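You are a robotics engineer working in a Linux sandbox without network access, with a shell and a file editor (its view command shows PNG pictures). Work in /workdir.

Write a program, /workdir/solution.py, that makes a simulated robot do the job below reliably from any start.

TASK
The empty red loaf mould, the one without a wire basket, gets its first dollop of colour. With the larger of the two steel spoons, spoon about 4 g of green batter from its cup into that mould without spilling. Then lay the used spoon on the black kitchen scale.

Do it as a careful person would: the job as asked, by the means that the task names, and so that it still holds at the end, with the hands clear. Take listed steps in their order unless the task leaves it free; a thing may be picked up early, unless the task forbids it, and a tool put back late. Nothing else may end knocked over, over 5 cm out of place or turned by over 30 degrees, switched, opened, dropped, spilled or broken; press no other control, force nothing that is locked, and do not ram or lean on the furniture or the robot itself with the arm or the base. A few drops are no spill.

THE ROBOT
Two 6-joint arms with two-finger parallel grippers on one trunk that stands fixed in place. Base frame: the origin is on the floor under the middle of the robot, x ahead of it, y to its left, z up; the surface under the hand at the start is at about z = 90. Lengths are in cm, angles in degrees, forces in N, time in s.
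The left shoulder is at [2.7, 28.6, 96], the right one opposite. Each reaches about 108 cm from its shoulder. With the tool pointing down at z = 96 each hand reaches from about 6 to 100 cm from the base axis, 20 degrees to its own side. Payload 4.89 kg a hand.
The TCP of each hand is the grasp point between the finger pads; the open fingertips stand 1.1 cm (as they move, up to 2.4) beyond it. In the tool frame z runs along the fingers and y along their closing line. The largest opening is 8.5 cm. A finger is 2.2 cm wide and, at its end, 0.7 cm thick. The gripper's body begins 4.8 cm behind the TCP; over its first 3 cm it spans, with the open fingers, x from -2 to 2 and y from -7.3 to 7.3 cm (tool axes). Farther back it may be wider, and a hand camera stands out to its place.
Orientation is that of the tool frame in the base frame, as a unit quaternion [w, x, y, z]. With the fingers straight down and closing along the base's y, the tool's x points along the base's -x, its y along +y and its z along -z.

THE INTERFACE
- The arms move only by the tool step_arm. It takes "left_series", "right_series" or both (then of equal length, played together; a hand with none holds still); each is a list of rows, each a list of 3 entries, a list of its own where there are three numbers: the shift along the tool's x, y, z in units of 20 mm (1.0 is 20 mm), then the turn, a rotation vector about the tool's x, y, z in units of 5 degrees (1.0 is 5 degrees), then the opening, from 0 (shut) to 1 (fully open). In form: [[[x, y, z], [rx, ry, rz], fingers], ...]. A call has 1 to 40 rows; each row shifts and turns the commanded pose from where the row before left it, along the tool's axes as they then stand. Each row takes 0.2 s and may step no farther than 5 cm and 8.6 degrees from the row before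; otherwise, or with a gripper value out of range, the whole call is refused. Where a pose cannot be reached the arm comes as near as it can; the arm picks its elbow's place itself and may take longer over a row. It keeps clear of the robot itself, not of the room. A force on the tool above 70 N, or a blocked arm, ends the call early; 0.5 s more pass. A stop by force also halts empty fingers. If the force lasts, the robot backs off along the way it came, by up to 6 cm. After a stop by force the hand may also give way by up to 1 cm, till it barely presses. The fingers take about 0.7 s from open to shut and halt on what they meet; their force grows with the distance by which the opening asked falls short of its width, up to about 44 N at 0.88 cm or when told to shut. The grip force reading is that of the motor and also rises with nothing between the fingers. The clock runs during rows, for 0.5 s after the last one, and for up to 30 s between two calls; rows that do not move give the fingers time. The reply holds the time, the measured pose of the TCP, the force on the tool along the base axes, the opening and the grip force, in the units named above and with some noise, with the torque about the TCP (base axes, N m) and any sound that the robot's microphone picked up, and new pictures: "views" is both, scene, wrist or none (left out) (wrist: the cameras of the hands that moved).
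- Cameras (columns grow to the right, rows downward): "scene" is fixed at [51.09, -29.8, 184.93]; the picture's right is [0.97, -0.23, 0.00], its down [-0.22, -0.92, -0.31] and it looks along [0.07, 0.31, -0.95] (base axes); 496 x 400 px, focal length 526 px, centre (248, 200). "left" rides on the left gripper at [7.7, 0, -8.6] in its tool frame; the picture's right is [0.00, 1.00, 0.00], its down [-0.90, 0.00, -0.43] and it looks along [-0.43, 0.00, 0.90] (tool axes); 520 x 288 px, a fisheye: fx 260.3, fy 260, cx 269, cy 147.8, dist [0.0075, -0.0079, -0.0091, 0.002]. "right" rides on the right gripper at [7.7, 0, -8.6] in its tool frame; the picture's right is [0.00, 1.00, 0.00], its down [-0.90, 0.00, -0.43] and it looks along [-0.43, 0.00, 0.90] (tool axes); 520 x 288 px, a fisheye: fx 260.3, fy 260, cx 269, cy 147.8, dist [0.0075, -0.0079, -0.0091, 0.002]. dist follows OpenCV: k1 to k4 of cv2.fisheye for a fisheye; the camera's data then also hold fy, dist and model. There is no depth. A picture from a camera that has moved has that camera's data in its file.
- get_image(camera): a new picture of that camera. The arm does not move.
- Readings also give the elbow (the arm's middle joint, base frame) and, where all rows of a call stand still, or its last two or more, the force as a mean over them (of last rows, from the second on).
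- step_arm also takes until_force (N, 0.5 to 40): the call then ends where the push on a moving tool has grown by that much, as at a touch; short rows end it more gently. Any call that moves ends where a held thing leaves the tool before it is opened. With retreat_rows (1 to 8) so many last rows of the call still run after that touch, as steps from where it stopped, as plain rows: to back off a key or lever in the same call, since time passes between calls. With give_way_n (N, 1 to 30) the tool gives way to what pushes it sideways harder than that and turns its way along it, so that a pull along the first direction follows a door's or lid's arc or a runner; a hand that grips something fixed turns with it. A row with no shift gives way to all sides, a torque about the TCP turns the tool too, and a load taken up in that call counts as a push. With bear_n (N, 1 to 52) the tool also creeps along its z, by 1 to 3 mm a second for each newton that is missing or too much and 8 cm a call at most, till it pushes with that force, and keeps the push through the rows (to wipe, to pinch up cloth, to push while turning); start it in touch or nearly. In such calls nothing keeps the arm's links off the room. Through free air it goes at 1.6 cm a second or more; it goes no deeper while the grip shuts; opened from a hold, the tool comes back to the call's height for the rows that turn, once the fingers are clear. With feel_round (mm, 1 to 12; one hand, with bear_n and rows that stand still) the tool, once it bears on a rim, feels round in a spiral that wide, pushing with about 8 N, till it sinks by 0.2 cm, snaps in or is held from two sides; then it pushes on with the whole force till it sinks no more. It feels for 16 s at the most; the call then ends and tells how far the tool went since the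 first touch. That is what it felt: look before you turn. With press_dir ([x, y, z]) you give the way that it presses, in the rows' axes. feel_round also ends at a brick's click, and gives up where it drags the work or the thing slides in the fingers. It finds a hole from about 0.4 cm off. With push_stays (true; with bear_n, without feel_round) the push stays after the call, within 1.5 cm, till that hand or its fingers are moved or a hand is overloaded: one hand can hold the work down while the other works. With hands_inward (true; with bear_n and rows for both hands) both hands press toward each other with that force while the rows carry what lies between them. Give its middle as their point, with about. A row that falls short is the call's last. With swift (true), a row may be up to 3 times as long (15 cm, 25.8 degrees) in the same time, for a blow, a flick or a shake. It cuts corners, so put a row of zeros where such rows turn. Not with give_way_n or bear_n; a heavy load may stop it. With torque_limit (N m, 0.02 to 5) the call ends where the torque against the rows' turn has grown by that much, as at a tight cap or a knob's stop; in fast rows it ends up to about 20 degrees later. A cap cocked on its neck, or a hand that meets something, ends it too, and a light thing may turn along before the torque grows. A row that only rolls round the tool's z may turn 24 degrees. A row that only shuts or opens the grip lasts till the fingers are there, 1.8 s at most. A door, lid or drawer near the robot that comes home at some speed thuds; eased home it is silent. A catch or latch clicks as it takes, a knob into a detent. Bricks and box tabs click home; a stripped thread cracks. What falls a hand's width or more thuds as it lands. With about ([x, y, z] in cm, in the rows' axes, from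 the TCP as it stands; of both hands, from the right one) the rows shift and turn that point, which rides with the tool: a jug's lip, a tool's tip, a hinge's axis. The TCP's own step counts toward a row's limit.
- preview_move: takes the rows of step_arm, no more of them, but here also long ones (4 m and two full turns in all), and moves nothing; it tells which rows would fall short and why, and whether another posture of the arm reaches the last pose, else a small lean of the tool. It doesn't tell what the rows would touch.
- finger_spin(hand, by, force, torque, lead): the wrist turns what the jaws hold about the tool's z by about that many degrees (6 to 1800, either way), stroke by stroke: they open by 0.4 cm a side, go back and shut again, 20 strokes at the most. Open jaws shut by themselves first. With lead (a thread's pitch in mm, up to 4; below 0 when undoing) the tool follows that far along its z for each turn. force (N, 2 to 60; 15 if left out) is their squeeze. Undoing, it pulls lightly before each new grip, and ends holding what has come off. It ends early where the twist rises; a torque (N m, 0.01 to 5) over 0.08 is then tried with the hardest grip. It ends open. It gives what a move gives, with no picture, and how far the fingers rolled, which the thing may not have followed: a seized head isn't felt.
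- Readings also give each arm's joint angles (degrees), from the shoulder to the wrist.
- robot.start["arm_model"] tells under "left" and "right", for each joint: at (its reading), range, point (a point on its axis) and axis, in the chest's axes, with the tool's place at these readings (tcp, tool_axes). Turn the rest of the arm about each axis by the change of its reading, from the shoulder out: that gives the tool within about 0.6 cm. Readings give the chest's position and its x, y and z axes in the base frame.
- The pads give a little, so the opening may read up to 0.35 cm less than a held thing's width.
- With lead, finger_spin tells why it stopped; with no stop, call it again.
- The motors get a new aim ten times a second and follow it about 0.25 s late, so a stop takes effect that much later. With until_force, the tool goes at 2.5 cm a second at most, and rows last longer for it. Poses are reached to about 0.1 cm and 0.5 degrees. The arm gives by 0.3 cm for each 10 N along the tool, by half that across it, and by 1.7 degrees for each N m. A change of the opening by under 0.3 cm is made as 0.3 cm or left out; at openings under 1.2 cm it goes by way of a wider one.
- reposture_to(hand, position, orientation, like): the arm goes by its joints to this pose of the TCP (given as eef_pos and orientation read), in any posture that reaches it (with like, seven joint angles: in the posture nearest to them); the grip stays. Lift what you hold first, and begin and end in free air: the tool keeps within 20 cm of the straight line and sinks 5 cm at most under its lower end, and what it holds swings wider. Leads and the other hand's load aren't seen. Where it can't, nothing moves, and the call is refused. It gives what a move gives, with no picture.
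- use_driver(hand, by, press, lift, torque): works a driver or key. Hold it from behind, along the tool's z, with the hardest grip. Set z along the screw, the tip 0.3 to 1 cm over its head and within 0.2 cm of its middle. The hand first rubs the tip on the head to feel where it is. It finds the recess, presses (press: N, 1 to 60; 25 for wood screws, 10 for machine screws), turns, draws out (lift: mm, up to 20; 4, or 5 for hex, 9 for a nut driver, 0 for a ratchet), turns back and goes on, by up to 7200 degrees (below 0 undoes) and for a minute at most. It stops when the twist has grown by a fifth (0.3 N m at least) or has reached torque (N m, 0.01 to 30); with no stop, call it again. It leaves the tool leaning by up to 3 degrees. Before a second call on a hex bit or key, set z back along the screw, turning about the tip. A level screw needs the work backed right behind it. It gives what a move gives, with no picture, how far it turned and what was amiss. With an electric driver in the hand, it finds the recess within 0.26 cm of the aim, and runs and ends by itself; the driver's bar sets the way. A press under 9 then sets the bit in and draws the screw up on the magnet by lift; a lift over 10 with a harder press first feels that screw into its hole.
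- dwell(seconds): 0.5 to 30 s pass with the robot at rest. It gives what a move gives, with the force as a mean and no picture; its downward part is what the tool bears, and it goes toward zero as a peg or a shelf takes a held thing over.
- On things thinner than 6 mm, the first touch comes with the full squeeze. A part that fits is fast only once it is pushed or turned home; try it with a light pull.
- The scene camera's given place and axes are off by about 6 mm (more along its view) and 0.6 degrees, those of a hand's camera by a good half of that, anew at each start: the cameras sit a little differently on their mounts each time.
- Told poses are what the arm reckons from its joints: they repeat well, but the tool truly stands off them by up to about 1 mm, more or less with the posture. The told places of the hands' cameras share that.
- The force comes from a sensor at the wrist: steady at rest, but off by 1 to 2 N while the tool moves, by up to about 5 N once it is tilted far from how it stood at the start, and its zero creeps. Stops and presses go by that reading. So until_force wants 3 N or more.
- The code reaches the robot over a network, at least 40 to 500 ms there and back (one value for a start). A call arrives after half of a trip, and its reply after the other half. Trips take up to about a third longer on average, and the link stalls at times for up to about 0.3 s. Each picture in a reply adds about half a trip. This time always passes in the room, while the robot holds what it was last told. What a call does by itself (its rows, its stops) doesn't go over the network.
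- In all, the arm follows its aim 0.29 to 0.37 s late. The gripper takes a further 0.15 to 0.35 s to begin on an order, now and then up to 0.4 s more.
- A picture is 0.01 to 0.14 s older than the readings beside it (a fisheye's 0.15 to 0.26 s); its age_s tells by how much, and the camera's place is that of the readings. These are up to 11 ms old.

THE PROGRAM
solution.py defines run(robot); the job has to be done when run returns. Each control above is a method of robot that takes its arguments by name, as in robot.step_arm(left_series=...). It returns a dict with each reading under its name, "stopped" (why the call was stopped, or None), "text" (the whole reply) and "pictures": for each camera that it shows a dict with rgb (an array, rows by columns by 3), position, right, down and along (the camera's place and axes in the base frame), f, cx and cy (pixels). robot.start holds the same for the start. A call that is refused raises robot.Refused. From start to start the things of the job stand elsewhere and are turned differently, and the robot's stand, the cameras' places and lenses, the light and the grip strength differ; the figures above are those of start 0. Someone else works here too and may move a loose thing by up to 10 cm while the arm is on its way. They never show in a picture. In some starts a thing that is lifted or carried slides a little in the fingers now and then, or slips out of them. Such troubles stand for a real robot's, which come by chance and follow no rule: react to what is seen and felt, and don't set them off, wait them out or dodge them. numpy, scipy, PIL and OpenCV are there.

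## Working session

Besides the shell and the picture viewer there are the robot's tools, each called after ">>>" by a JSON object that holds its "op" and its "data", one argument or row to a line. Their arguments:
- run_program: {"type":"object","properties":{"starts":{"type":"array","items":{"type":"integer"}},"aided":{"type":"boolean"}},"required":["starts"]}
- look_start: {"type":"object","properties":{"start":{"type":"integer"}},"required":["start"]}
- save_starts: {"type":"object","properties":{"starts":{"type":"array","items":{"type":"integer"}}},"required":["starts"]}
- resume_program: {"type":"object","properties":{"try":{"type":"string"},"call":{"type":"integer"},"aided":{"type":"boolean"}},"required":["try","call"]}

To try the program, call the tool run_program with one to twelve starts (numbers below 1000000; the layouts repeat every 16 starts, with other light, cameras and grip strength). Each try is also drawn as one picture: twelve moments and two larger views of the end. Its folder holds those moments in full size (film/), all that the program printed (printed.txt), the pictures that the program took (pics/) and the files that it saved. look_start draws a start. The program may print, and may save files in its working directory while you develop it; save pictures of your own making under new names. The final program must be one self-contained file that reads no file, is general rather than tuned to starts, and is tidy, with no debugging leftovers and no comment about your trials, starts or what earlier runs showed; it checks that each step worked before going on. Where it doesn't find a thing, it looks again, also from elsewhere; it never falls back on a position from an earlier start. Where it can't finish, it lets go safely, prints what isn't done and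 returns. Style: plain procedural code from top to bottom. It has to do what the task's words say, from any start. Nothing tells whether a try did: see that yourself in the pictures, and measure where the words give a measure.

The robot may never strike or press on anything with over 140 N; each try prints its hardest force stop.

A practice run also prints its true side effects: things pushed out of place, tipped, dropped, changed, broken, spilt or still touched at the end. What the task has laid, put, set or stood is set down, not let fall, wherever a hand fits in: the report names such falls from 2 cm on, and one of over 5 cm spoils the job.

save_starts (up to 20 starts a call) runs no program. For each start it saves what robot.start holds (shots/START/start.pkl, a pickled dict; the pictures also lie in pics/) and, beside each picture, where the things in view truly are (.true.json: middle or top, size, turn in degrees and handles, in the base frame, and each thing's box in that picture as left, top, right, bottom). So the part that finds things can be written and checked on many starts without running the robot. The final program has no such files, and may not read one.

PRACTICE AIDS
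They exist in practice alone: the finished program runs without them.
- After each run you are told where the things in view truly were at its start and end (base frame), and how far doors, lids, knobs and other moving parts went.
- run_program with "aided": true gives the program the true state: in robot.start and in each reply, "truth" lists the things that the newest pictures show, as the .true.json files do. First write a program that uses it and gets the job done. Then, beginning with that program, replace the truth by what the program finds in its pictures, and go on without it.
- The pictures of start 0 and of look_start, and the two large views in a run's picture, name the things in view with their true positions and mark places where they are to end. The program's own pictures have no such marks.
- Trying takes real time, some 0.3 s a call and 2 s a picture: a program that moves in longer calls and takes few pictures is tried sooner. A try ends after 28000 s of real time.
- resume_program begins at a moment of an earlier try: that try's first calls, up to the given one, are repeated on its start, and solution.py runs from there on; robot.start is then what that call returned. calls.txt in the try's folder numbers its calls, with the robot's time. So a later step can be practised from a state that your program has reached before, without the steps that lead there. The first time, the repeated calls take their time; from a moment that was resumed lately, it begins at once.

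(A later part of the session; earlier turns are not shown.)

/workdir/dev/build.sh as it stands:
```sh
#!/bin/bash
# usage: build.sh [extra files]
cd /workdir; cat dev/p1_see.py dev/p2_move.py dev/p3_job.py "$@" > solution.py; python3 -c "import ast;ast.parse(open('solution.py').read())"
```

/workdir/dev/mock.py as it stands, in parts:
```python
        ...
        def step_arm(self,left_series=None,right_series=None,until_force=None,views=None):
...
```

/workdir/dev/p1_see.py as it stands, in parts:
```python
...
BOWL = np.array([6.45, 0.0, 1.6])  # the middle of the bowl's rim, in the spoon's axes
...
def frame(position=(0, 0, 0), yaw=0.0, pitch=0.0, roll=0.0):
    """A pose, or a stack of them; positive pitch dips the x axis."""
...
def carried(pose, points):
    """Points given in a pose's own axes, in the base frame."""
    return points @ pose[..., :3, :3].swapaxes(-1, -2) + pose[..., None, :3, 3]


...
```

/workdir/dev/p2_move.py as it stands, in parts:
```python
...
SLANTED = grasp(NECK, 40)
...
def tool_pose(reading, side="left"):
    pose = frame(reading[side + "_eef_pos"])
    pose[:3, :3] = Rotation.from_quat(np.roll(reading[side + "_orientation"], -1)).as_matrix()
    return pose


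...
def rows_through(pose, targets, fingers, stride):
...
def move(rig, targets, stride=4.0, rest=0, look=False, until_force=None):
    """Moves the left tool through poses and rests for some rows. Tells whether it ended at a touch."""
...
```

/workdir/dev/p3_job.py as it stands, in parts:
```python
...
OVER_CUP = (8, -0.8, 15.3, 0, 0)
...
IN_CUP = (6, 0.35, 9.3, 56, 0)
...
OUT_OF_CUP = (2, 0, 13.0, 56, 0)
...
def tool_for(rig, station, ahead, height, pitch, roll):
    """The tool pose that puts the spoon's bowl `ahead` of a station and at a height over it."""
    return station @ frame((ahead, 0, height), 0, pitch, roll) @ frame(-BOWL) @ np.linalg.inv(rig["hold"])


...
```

View /workdir/v/a.png

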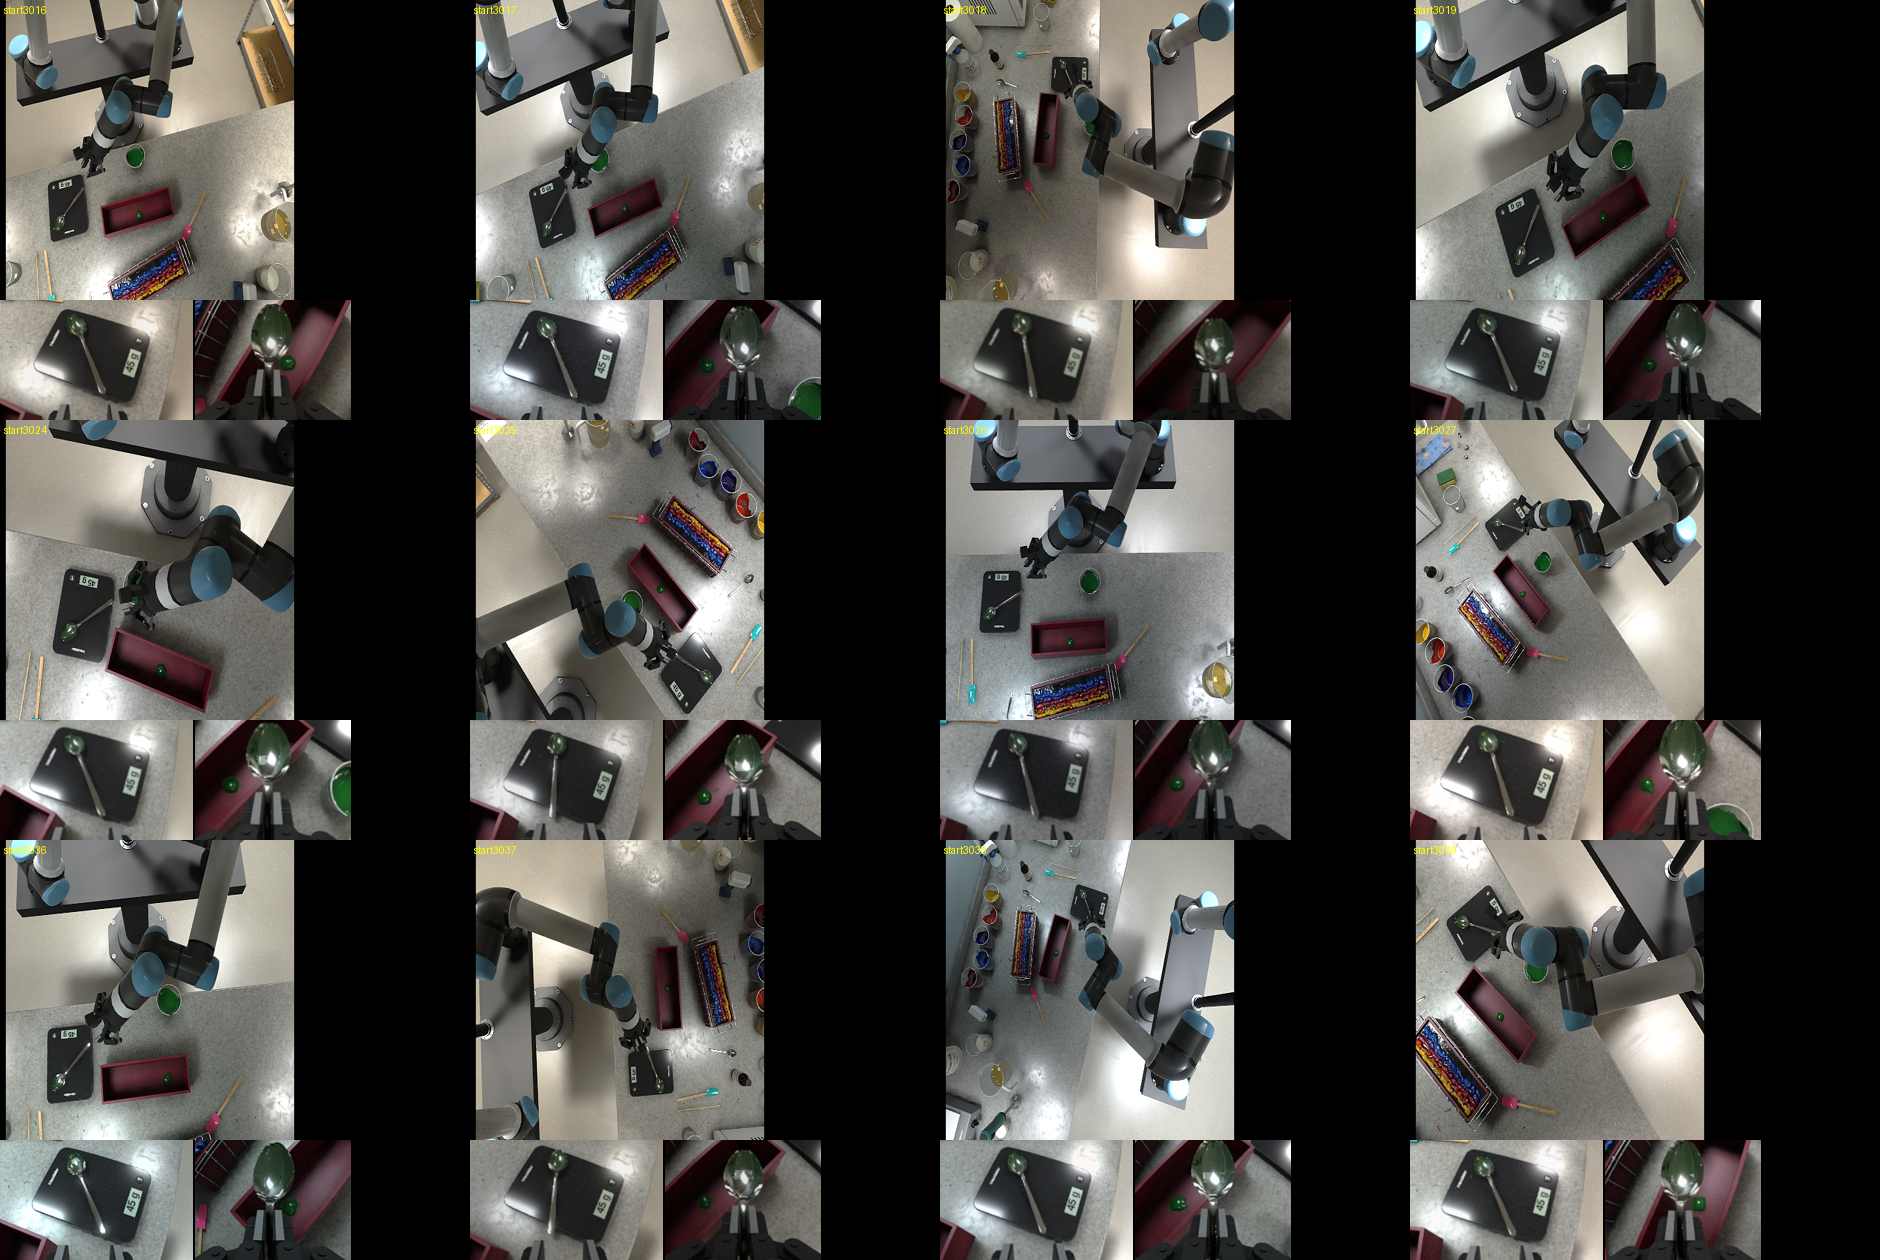

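View /workdir/runs/058_start3027/film.png

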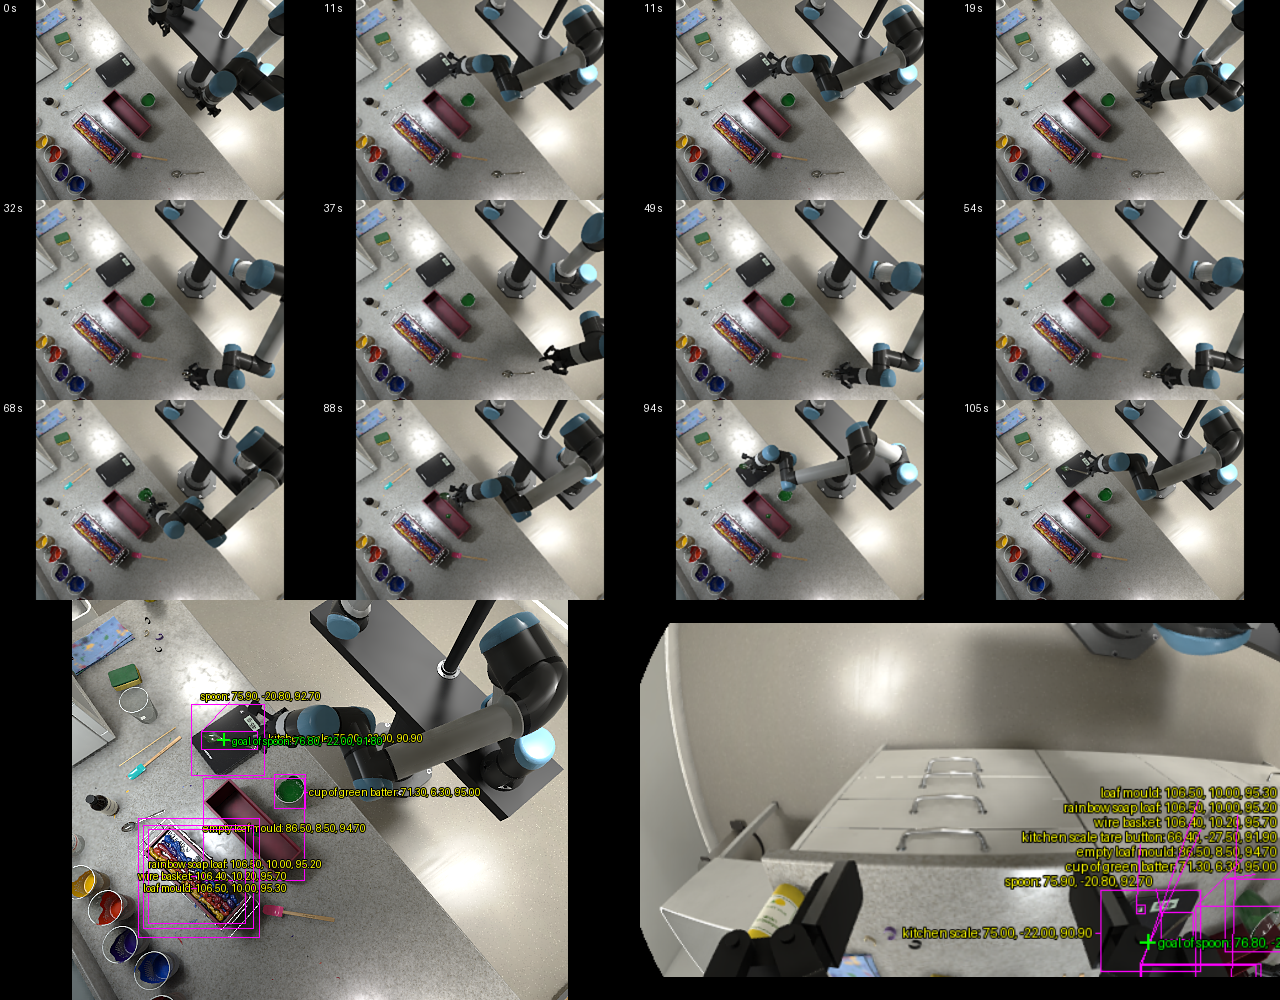

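```bash
cd /workdir; cat > dev/z7.py <<'EOF'


# ---- from IN_CUP: the dip, cut after CUT rows
np.set_printoptions(precision=2, suppress=True, linewidth=200)
CUT = 6
def run(robot):
    rig = dict(robot=robot, now=robot.start, fingers=0.0, hold=np.linalg.inv(SLANTED), places={}, slip=np.zeros(6), camera_shift=np.zeros(3))
    station = tool_pose(robot.start) @ rig["hold"] @ frame(BOWL) @ np.linalg.inv(frame((0.35, 0, 9.3), 0, 56, 0))
    D = (3, 0.9, 6.05, 56, 0)
    keys = np.array([IN_CUP, D, D, OUT_OF_CUP, OVER_CUP]); steps = np.vstack([np.linspace(a[1:], b[1:], int(b[0]) + 1)[1:] for a, b in zip(keys, keys[1:])])
    rows = rows_through(tool_pose(robot.start), [tool_for(rig, station, *v) for v in steps], 0.0, 4.0)
    def show(r):
        inv = np.linalg.inv(station); M = inv @ tool_pose(r) @ rig["hold"]
        T = {t["name"]: t for t in r.get("truth") or []}
        c, s = T.get("cup of green batter"), T.get("spoon")
        print("t", r["t"], "bowl", carried(M, BOWL[None])[0], "pitch %.1f" % -np.degrees(np.arcsin(M[2, 0])), "F", r["left_contact_force"], "open", r["left_opening"], "stop", r["stopped"], "J", r["left_joint angles"])
        if c: print("    cup", carried(inv, np.array([c["centre"]]))[0], c["centre"], c.get("tilt"), "spoon", s and carried(np.linalg.inv(tool_pose(r) @ rig["hold"]), np.array([s["centre"]]))[0], s and s.get("tilt"))
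    print(len(rows), "station", station[:3, 3]); show(robot.start); print(robot.start["text"][:900])
    r = robot.step_arm(left_series=rows[:CUT], views="wrist"); show(r); print(r["text"][:900])
    if rows[CUT:]:
        r = robot.step_arm(left_series=rows[CUT:], views="wrist"); show(r)
EOF
dev/build.sh dev/z7.py
```

```text
(no output)
```

>>> {"op": "resume_program", "data": {
  "try": "runs/058_start3027",
  "call": 25,
  "aided": true
}}

```text
start 3027: the program ran to its end; ended at 69 s after 2 calls; force stops 0; side effects: spilled 5 ml or g; dessert spoon is still touched; something was spilt; picture: runs/059_start3027/film.png
truly, at the start (base frame, cm): spoon middle [79.5, 56.4, 90.9], turned -36.0 degrees; cup of green batter middle [72.0, 10.0, 95.0], turned 122.0 degrees; empty loaf mould middle [86.5, 8.5, 94.7], turned -83.0 degrees; kitchen scale pan top [76.8, -22.0, 91.8], turned -90.0 degrees; kitchen scale tare button middle [66.4, -27.5, 91.9], slid to -0.0 (shut 0.0, open 0.2); kitchen scale middle [75.0, -22.0, 90.9], turned -90.0 degrees
truly, at the end (base frame, cm): spoon middle [72.7, 17.2, 104.5], turned -96.0 degrees; cup of green batter middle [72.0, 9.9, 95.0], turned 122.0 degrees; empty loaf mould middle [86.5, 8.5, 94.7], turned -83.0 degrees; kitchen scale pan top [76.8, -22.0, 91.8], turned -90.0 degrees; pink spatula spoon middle [91.2, 35.8, 90.4], turned -47.0 degrees; wire basket middle [106.4, 10.2, 95.7], turned -79.0 degrees; rainbow soap loaf middle [106.5, 10.0, 95.2]; loaf mould middle [106.5, 10.0, 95.3], turned -79.0 degrees; kitchen scale middle [75.0, -22.0, 90.9], turned -90.0 degrees
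truly, parts that move: kitchen scale tare button slides from 0 (shut) to 2 (open) mm: -0 at the start, -0 to -0 on the way, -0 at the end; key of the stick blender slides from 0 (shut) to 3 (open) mm: -0 at the start, -0 to -0 on the way, -0 at the end; top left drawer unit drawer slides from 0 (shut) to 475 (open) mm: 0 at the start, 0 to 0 on the way, 0 at the end; dial turns from 0 (shut) to 355 (open) degrees: 0 at the start, 0 to 0 on the way, 0 at the end; second left drawer unit drawer slides from 0 (shut) to 475 (open) mm: 0 at the start, 0 to 0 on the way, 0 at the end
16 station [71.96  9.99 89.95]
t 64.2 bowl [ 0.35 -0.    9.3 ] pitch 56.0 F [-0.1, 0.7, -0.3] open 0.65 stop None J [18.9, 35.6, 0.0, 57.1, 88.9, 105.4, 103.8]
    cup [-0.01  0.03  5.05] [72.0, 10.0, 95.0] 0 spoon [ 0.1  -0.07  0.87] 56
t: 64.2
left_eef_pos: [72.19, 11.99, 104.77]
left_orientation: [0.102, -0.665, 0.734, 0.094]
left_contact_force: [-0.1, 0.7, -0.3]
left_mean force: [-0.05, 0.6, -0.38]
left_ft_torque: [-0.11, 0.0, -0.02]
left_opening: 0.65
left_gripper_force: 19.9
left_joint angles: [18.9, 35.6, 0.0, 57.1, 88.9, 105.4, 103.8]
left_elbow: [29.2, 33.29, 130.6]
right_eef_pos: [35.93, -57.93, 119.95]
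right_orientation: [0.001, 0.0, 1.0, 0.0]
right_contact_force: [0.0, 0.1, 0.0]
right_mean force: [-0.09, 0.04, 0.0]
right_ft_torque: [-0.01, -0.01, -0.01]
right_opening: 8.53
right_gripper_force: 0.0
right_joint angles: [-51.4, -23.6, 0.0, 100.0, 76.5, 89.9, -51.4]
right_elbow: [-4.11, -28.32, 134.91]
left joints allow a turn about the tool's z of: [270.0, -70.0]
chest position: [-0.0, 0.01, 95.99]
chest axes: [[1.0, 0.0, 0.0], [0.0, 1.0, 0.0], [0.0, 0.0, 1.0]]
t 66.0 bowl [ 0.88 -0.07  6.07] pitch 56.0 F [0.0, 0.3, -0.8] open 0.65 stop None J [19.3, 36.3, 0.0, 60.7, 93.0, 105.4, 104.2]
    cup [-0.01  0.03  5.05] [72.0, 10.0, 95.0] 0 spoon [ 0.06 -0.04  0.87] 56
t: 66.0
left_eef_pos: [72.06, 11.47, 101.54]
left_orientation: [0.102, -0.665, 0.734, 0.094]
left_contact_force: [0.0, 0.3, -0.8]
left_mean force: [0.02, 0.42, -0.95]
left_ft_torque: [-0.04, 0.02, -0.02]
left_opening: 0.65
left_gripper_force: 20.3
left_joint angles: [19.3, 36.3, 0.0, 60.7, 93.0, 105.4, 104.2]
left_elbow: [29.5, 32.99, 130.29]
right_eef_pos: [35.93, -57.93, 119.95]
right_orientation: [0.001, 0.0, 1.0, 0.0]
right_contact_force: [-0.1, 0.0, 0.1]
right_mean force: [-0.08, 0.0, -0.02]
right_ft_torque: [0.01, -0.01, 0.0]
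right_opening: 8.53
right_gripper_force: 0.0
right_joint angles: [-51.4, -23.6, 0.0, 100.0, 76.5, 89.9, -51.4]
right_elbow: [-4.11, -28.32, 134.91]
left joints allow a turn about the tool's z of: [280.0, -70.0]
chest position: [-0.0, 0.01, 95.99]
chest axes: [[1.0, 0.0, 0.0], [0.0, 1.0, 0.0], [0.0, 0.0, 1.0]]
t 68.8 bowl [-0.77 -0.03 15.33] pitch -0.0 F [0.3, 0.5, 0.6] open 0.65 stop None J [-3.0, 26.9, 0.0, 74.4, 94.0, 50.5, 78.8]
    cup [0.09 0.04 5.05] [72.0, 9.9, 95.0] 0 spoon [-0.01  0.02  0.84] 4
```

```bash
cd /workdir; sed -i 's/^CUT = 6/CUT = 16/; s/; print(robot.start\["text"\]\[:900\])//; s/; print(r\["text"\]\[:900\])//' dev/z7.py; dev/build.sh dev/z7.py
```

```text
(no output)
```

>>> {"op": "resume_program", "data": {
  "try": "runs/058_start3027",
  "call": 25,
  "aided": true
}}

```text
start 3027: the program ran to its end; ended at 68 s after 1 calls; force stops 0; side effects: spilled 5 ml or g; dessert spoon is still touched; something was spilt; picture: runs/060_start3027/film.png
truly, at the start (base frame, cm): spoon middle [79.5, 56.4, 90.9], turned -36.0 degrees; cup of green batter middle [72.0, 10.0, 95.0], turned 122.0 degrees; empty loaf mould middle [86.5, 8.5, 94.7], turned -83.0 degrees; kitchen scale pan top [76.8, -22.0, 91.8], turned -90.0 degrees; kitchen scale tare button middle [66.4, -27.5, 91.9], slid to -0.0 (shut 0.0, open 0.2); kitchen scale middle [75.0, -22.0, 90.9], turned -90.0 degrees
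truly, at the end (base frame, cm): spoon middle [72.7, 17.2, 104.5], turned -96.0 degrees; cup of green batter middle [72.0, 9.9, 95.0], turned 122.0 degrees; empty loaf mould middle [86.5, 8.5, 94.7], turned -83.0 degrees; kitchen scale pan top [76.8, -22.0, 91.8], turned -90.0 degrees; pink spatula spoon middle [91.2, 35.8, 90.4], turned -47.0 degrees; wire basket middle [106.4, 10.2, 95.7], turned -79.0 degrees; rainbow soap loaf middle [106.5, 10.0, 95.2]; loaf mould middle [106.5, 10.0, 95.3], turned -79.0 degrees; kitchen scale middle [75.0, -22.0, 90.9], turned -90.0 degrees
truly, parts that move: kitchen scale tare button slides from 0 (shut) to 2 (open) mm: -0 at the start, -0 to -0 on the way, -0 at the end
16 station [71.96  9.99 89.95]
t 64.2 bowl [ 0.35 -0.    9.3 ] pitch 56.0 F [-0.1, 0.7, -0.3] open 0.65 stop None J [18.9, 35.6, 0.0, 57.1, 88.9, 105.4, 103.8]
    cup [-0.01  0.03  5.05] [72.0, 10.0, 95.0] 0 spoon [ 0.1  -0.07  0.87] 56
t 68.1 bowl [-0.75 -0.01 15.35] pitch -0.1 F [0.3, 0.3, 0.4] open 0.65 stop None J [-3.0, 27.0, 0.0, 74.3, 93.7, 50.3, 78.6]
    cup [0.09 0.04 5.05] [72.0, 9.9, 95.0] 0 spoon [-0.03  0.    0.83] 4
```

```bash
cd /workdir; sed -i 's/^CUT = 16/CUT = 8/' dev/z7.py; dev/build.sh dev/z7.py
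```

```text
(no output)
```

>>> {"op": "resume_program", "data": {
  "try": "runs/058_start3027",
  "call": 25,
  "aided": true
}}

```text
start 3027: the program ran to its end; ended at 69 s after 2 calls; force stops 0; side effects: spilled 3 ml or g; dessert spoon is still touched; something was spilt; picture: runs/061_start3027/film.png
truly, at the start (base frame, cm): spoon middle [79.5, 56.4, 90.9], turned -36.0 degrees; cup of green batter middle [72.0, 10.0, 95.0], turned 122.0 degrees; empty loaf mould middle [86.5, 8.5, 94.7], turned -83.0 degrees; kitchen scale pan top [76.8, -22.0, 91.8], turned -90.0 degrees; kitchen scale tare button middle [66.4, -27.5, 91.9], slid to -0.0 (shut 0.0, open 0.2); kitchen scale middle [75.0, -22.0, 90.9], turned -90.0 degrees
truly, at the end (base frame, cm): spoon middle [72.6, 17.2, 104.5], turned -96.0 degrees; cup of green batter middle [72.0, 9.9, 95.0], turned 123.0 degrees; empty loaf mould middle [86.5, 8.5, 94.7], turned -83.0 degrees; kitchen scale pan top [76.8, -22.0, 91.8], turned -90.0 degrees; pink spatula spoon middle [91.2, 35.8, 90.4], turned -47.0 degrees; wire basket middle [106.4, 10.2, 95.7], turned -79.0 degrees; rainbow soap loaf middle [106.5, 10.0, 95.2]; loaf mould middle [106.5, 10.0, 95.3], turned -79.0 degrees; kitchen scale middle [75.0, -22.0, 90.9], turned -90.0 degrees
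truly, parts that move: kitchen scale tare button slides from 0 (shut) to 2 (open) mm: -0 at the start, -0 to -0 on the way, -0 at the end
16 station [71.96  9.99 89.95]
t 64.2 bowl [ 0.35 -0.    9.3 ] pitch 56.0 F [-0.1, 0.7, -0.3] open 0.65 stop None J [18.9, 35.6, 0.0, 57.1, 88.9, 105.4, 103.8]
    cup [-0.01  0.03  5.05] [72.0, 10.0, 95.0] 0 spoon [ 0.1  -0.07  0.87] 56
t 66.5 bowl [-0.01 -0.06 13.  ] pitch 56.0 F [-0.1, 0.1, -0.5] open 0.65 stop None J [18.6, 35.3, 0.0, 52.2, 83.8, 105.4, 103.5]
    cup [0.09 0.04 5.05] [72.0, 9.9, 95.0] 0 spoon [ 0.08 -0.05  0.84] 56
t 68.8 bowl [-0.78 -0.06 15.36] pitch -0.2 F [0.0, 0.3, 0.4] open 0.65 stop None J [-3.0, 26.9, 0.0, 74.5, 94.0, 50.4, 78.7]
    cup [0.09 0.04 5.05] [72.0, 9.9, 95.0] 0 spoon [ 0.   -0.06  0.83] 4
```

```bash
cd /workdir; cat > dev/z8.py <<'EOF'


# ---- from IN_CUP: cycles of dips with different exits
np.set_printoptions(precision=2, suppress=True, linewidth=200)
def run(robot):
    rig = dict(robot=robot, now=robot.start, fingers=0.0, hold=np.linalg.inv(SLANTED), places={}, slip=np.zeros(6), camera_shift=np.zeros(3))
    station = tool_pose(robot.start) @ rig["hold"] @ frame(BOWL) @ np.linalg.inv(frame((0.35, 0, 9.3), 0, 56, 0))
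    def cup():
        return next(t for t in rig["now"]["truth"] if t["name"] == "cup of green batter")
    TOP = (2, 0, 13, 56, 0)
    move(rig, [tool_for(rig, station, *TOP[1:])], stride=1.0, look=True)
    def cycle(a, h, out):
        return [(2, 0.35, 9.3, 56, 0), (3, a, h, 56, 0), (2, a, h, 56, 0), *out, (1, *TOP[1:])]
    V = dict(base=cycle(0.9, 6.05, [TOP]),
             back=cycle(0.5, 6.05, [TOP]),
             front=cycle(1.3, 6.05, [TOP]),
             slow=cycle(0.9, 6.05, [(7, *TOP[1:])]),
             axial=cycle(0.9, 6.05, [(1, -0.8, 9.2, 56, 0), (1, *TOP[1:])]),
             shallow=cycle(0.9, 7.2, [TOP]))
    for name, keys in V.items():
        station[:2, 3] = cup()["centre"][:2]
        keys = np.array([TOP] + keys * 4)
        steps = np.vstack([np.linspace(a[1:], b[1:], int(b[0]) + 1)[1:] for a, b in zip(keys, keys[1:])])
        move(rig, [tool_for(rig, station, *v) for v in steps], look=True)
        c = cup(); print(name, "t", rig["now"]["t"], carried(np.linalg.inv(station), np.array([c["centre"]]))[0], c["centre"], c["yaw"], c.get("tilt"), "open", rig["now"]["left_opening"])
EOF
dev/build.sh dev/z8.py
```

```text
(no output)
```

>>> {"op": "resume_program", "data": {
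  "try": "runs/058_start3027",
  "call": 25,
  "aided": true
}}

```text
start 3027: the program ran to its end; ended at 129 s after 13 calls; force stops 0; side effects: dessert spoon is still touched; something was spilt; picture: runs/062_start3027/film.png
truly, at the start (base frame, cm): spoon middle [79.5, 56.4, 90.9], turned -36.0 degrees; cup of green batter middle [72.0, 10.0, 95.0], turned 122.0 degrees; empty loaf mould middle [86.5, 8.5, 94.7], turned -83.0 degrees; kitchen scale pan top [76.8, -22.0, 91.8], turned -90.0 degrees; kitchen scale tare button middle [66.4, -27.5, 91.9], slid to -0.0 (shut 0.0, open 0.2); kitchen scale middle [75.0, -22.0, 90.9], turned -90.0 degrees
truly, at the end (base frame, cm): spoon middle [72.3, 13.9, 107.8], turned -97.0 degrees; cup of green batter middle [71.9, 9.6, 95.0], turned 122.0 degrees; empty loaf mould middle [86.5, 8.5, 94.7], turned -83.0 degrees; kitchen scale pan top [76.8, -22.0, 91.8], turned -90.0 degrees; pink spatula spoon middle [91.2, 35.8, 90.4], turned -47.0 degrees; wire basket middle [106.4, 10.2, 95.7], turned -79.0 degrees; rainbow soap loaf middle [106.5, 10.0, 95.2]; loaf mould middle [106.5, 10.0, 95.3], turned -79.0 degrees; kitchen scale middle [75.0, -22.0, 90.9], turned -90.0 degrees; kitchen scale tare button middle [66.4, -27.5, 91.9], slid to -0.0 (shut 0.0, open 0.2)
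truly, parts that move: kitchen scale tare button slides from 0 (shut) to 2 (open) mm: -0 at the start, -0 to -0 on the way, -0 at the end
base t 75.9 [ 0.   -0.01  5.05] [72.0, 10.0, 95.0] 122.0 0 open 0.65
back t 85.8 [0.2  0.01 5.05] [72.0, 9.8, 95.0] 122.0 0 open 0.65
front t 95.7 [ 0.1  -0.    5.05] [72.0, 9.7, 95.0] 122.0 0 open 0.65
slow t 109.5 [ 0.21 -0.09  5.05] [71.9, 9.5, 95.0] 122.0 0 open 0.65
axial t 119.4 [-0.29 -0.04  5.05] [71.9, 9.8, 95.0] 122.0 0 open 0.65
shallow t 129.2 [0.2  0.01 5.05] [71.9, 9.6, 95.0] 122.0 0 open 0.65
```

```bash
cd /workdir; dev/build.sh; cmp solution.py runs/058_start3039/solution.py && cmp solution.py old/v9/solution.py && echo "identical to the tested program"; grep -n -i "truth\|pickle\|open(\|debug\|start [0-9]\|trial" solution.py; grep -c "^def run" solution.py; wc -l solution.py; tail -22 solution.py; cat runs/058_start*/printed.txt | grep -v "about" | sort | uniq -c; cat runs/057_start*/printed.txt | grep -v "about" | sort | uniq -c
```

```text
identical to the tested program
1
947 solution.py
    return False


def run(robot):
    rig = set_up(robot)
    for attempt in range(30):
        try:
            if attempt:
                back_off(rig)
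            work(rig)
            print("The batter is in the mould and the spoon lies on the scale.")
            return
        except (Setback, robot.Refused) as setback:
            print("Setback:", setback)
        except Unfinished as reason:
            print("Giving up:", reason)
            break
    laid = let_go(rig)
    if not rig["served"]:
        print("Not done: spooning the batter into the mould.")
    if not laid:
        print("Not done: laying the spoon on the scale.")
      3 Setback: the spoon has slipped out of the fingers
      4 Setback: the spoon is no longer where it was seen
     12 The batter is in the mould and the spoon lies on the scale.
      5 Setback: the spoon has slipped out of the fingers
      2 Setback: the spoon has turned on its side in the fingers
      4 Setback: the spoon is no longer where it was seen
     12 The batter is in the mould and the spoon lies on the scale.
```

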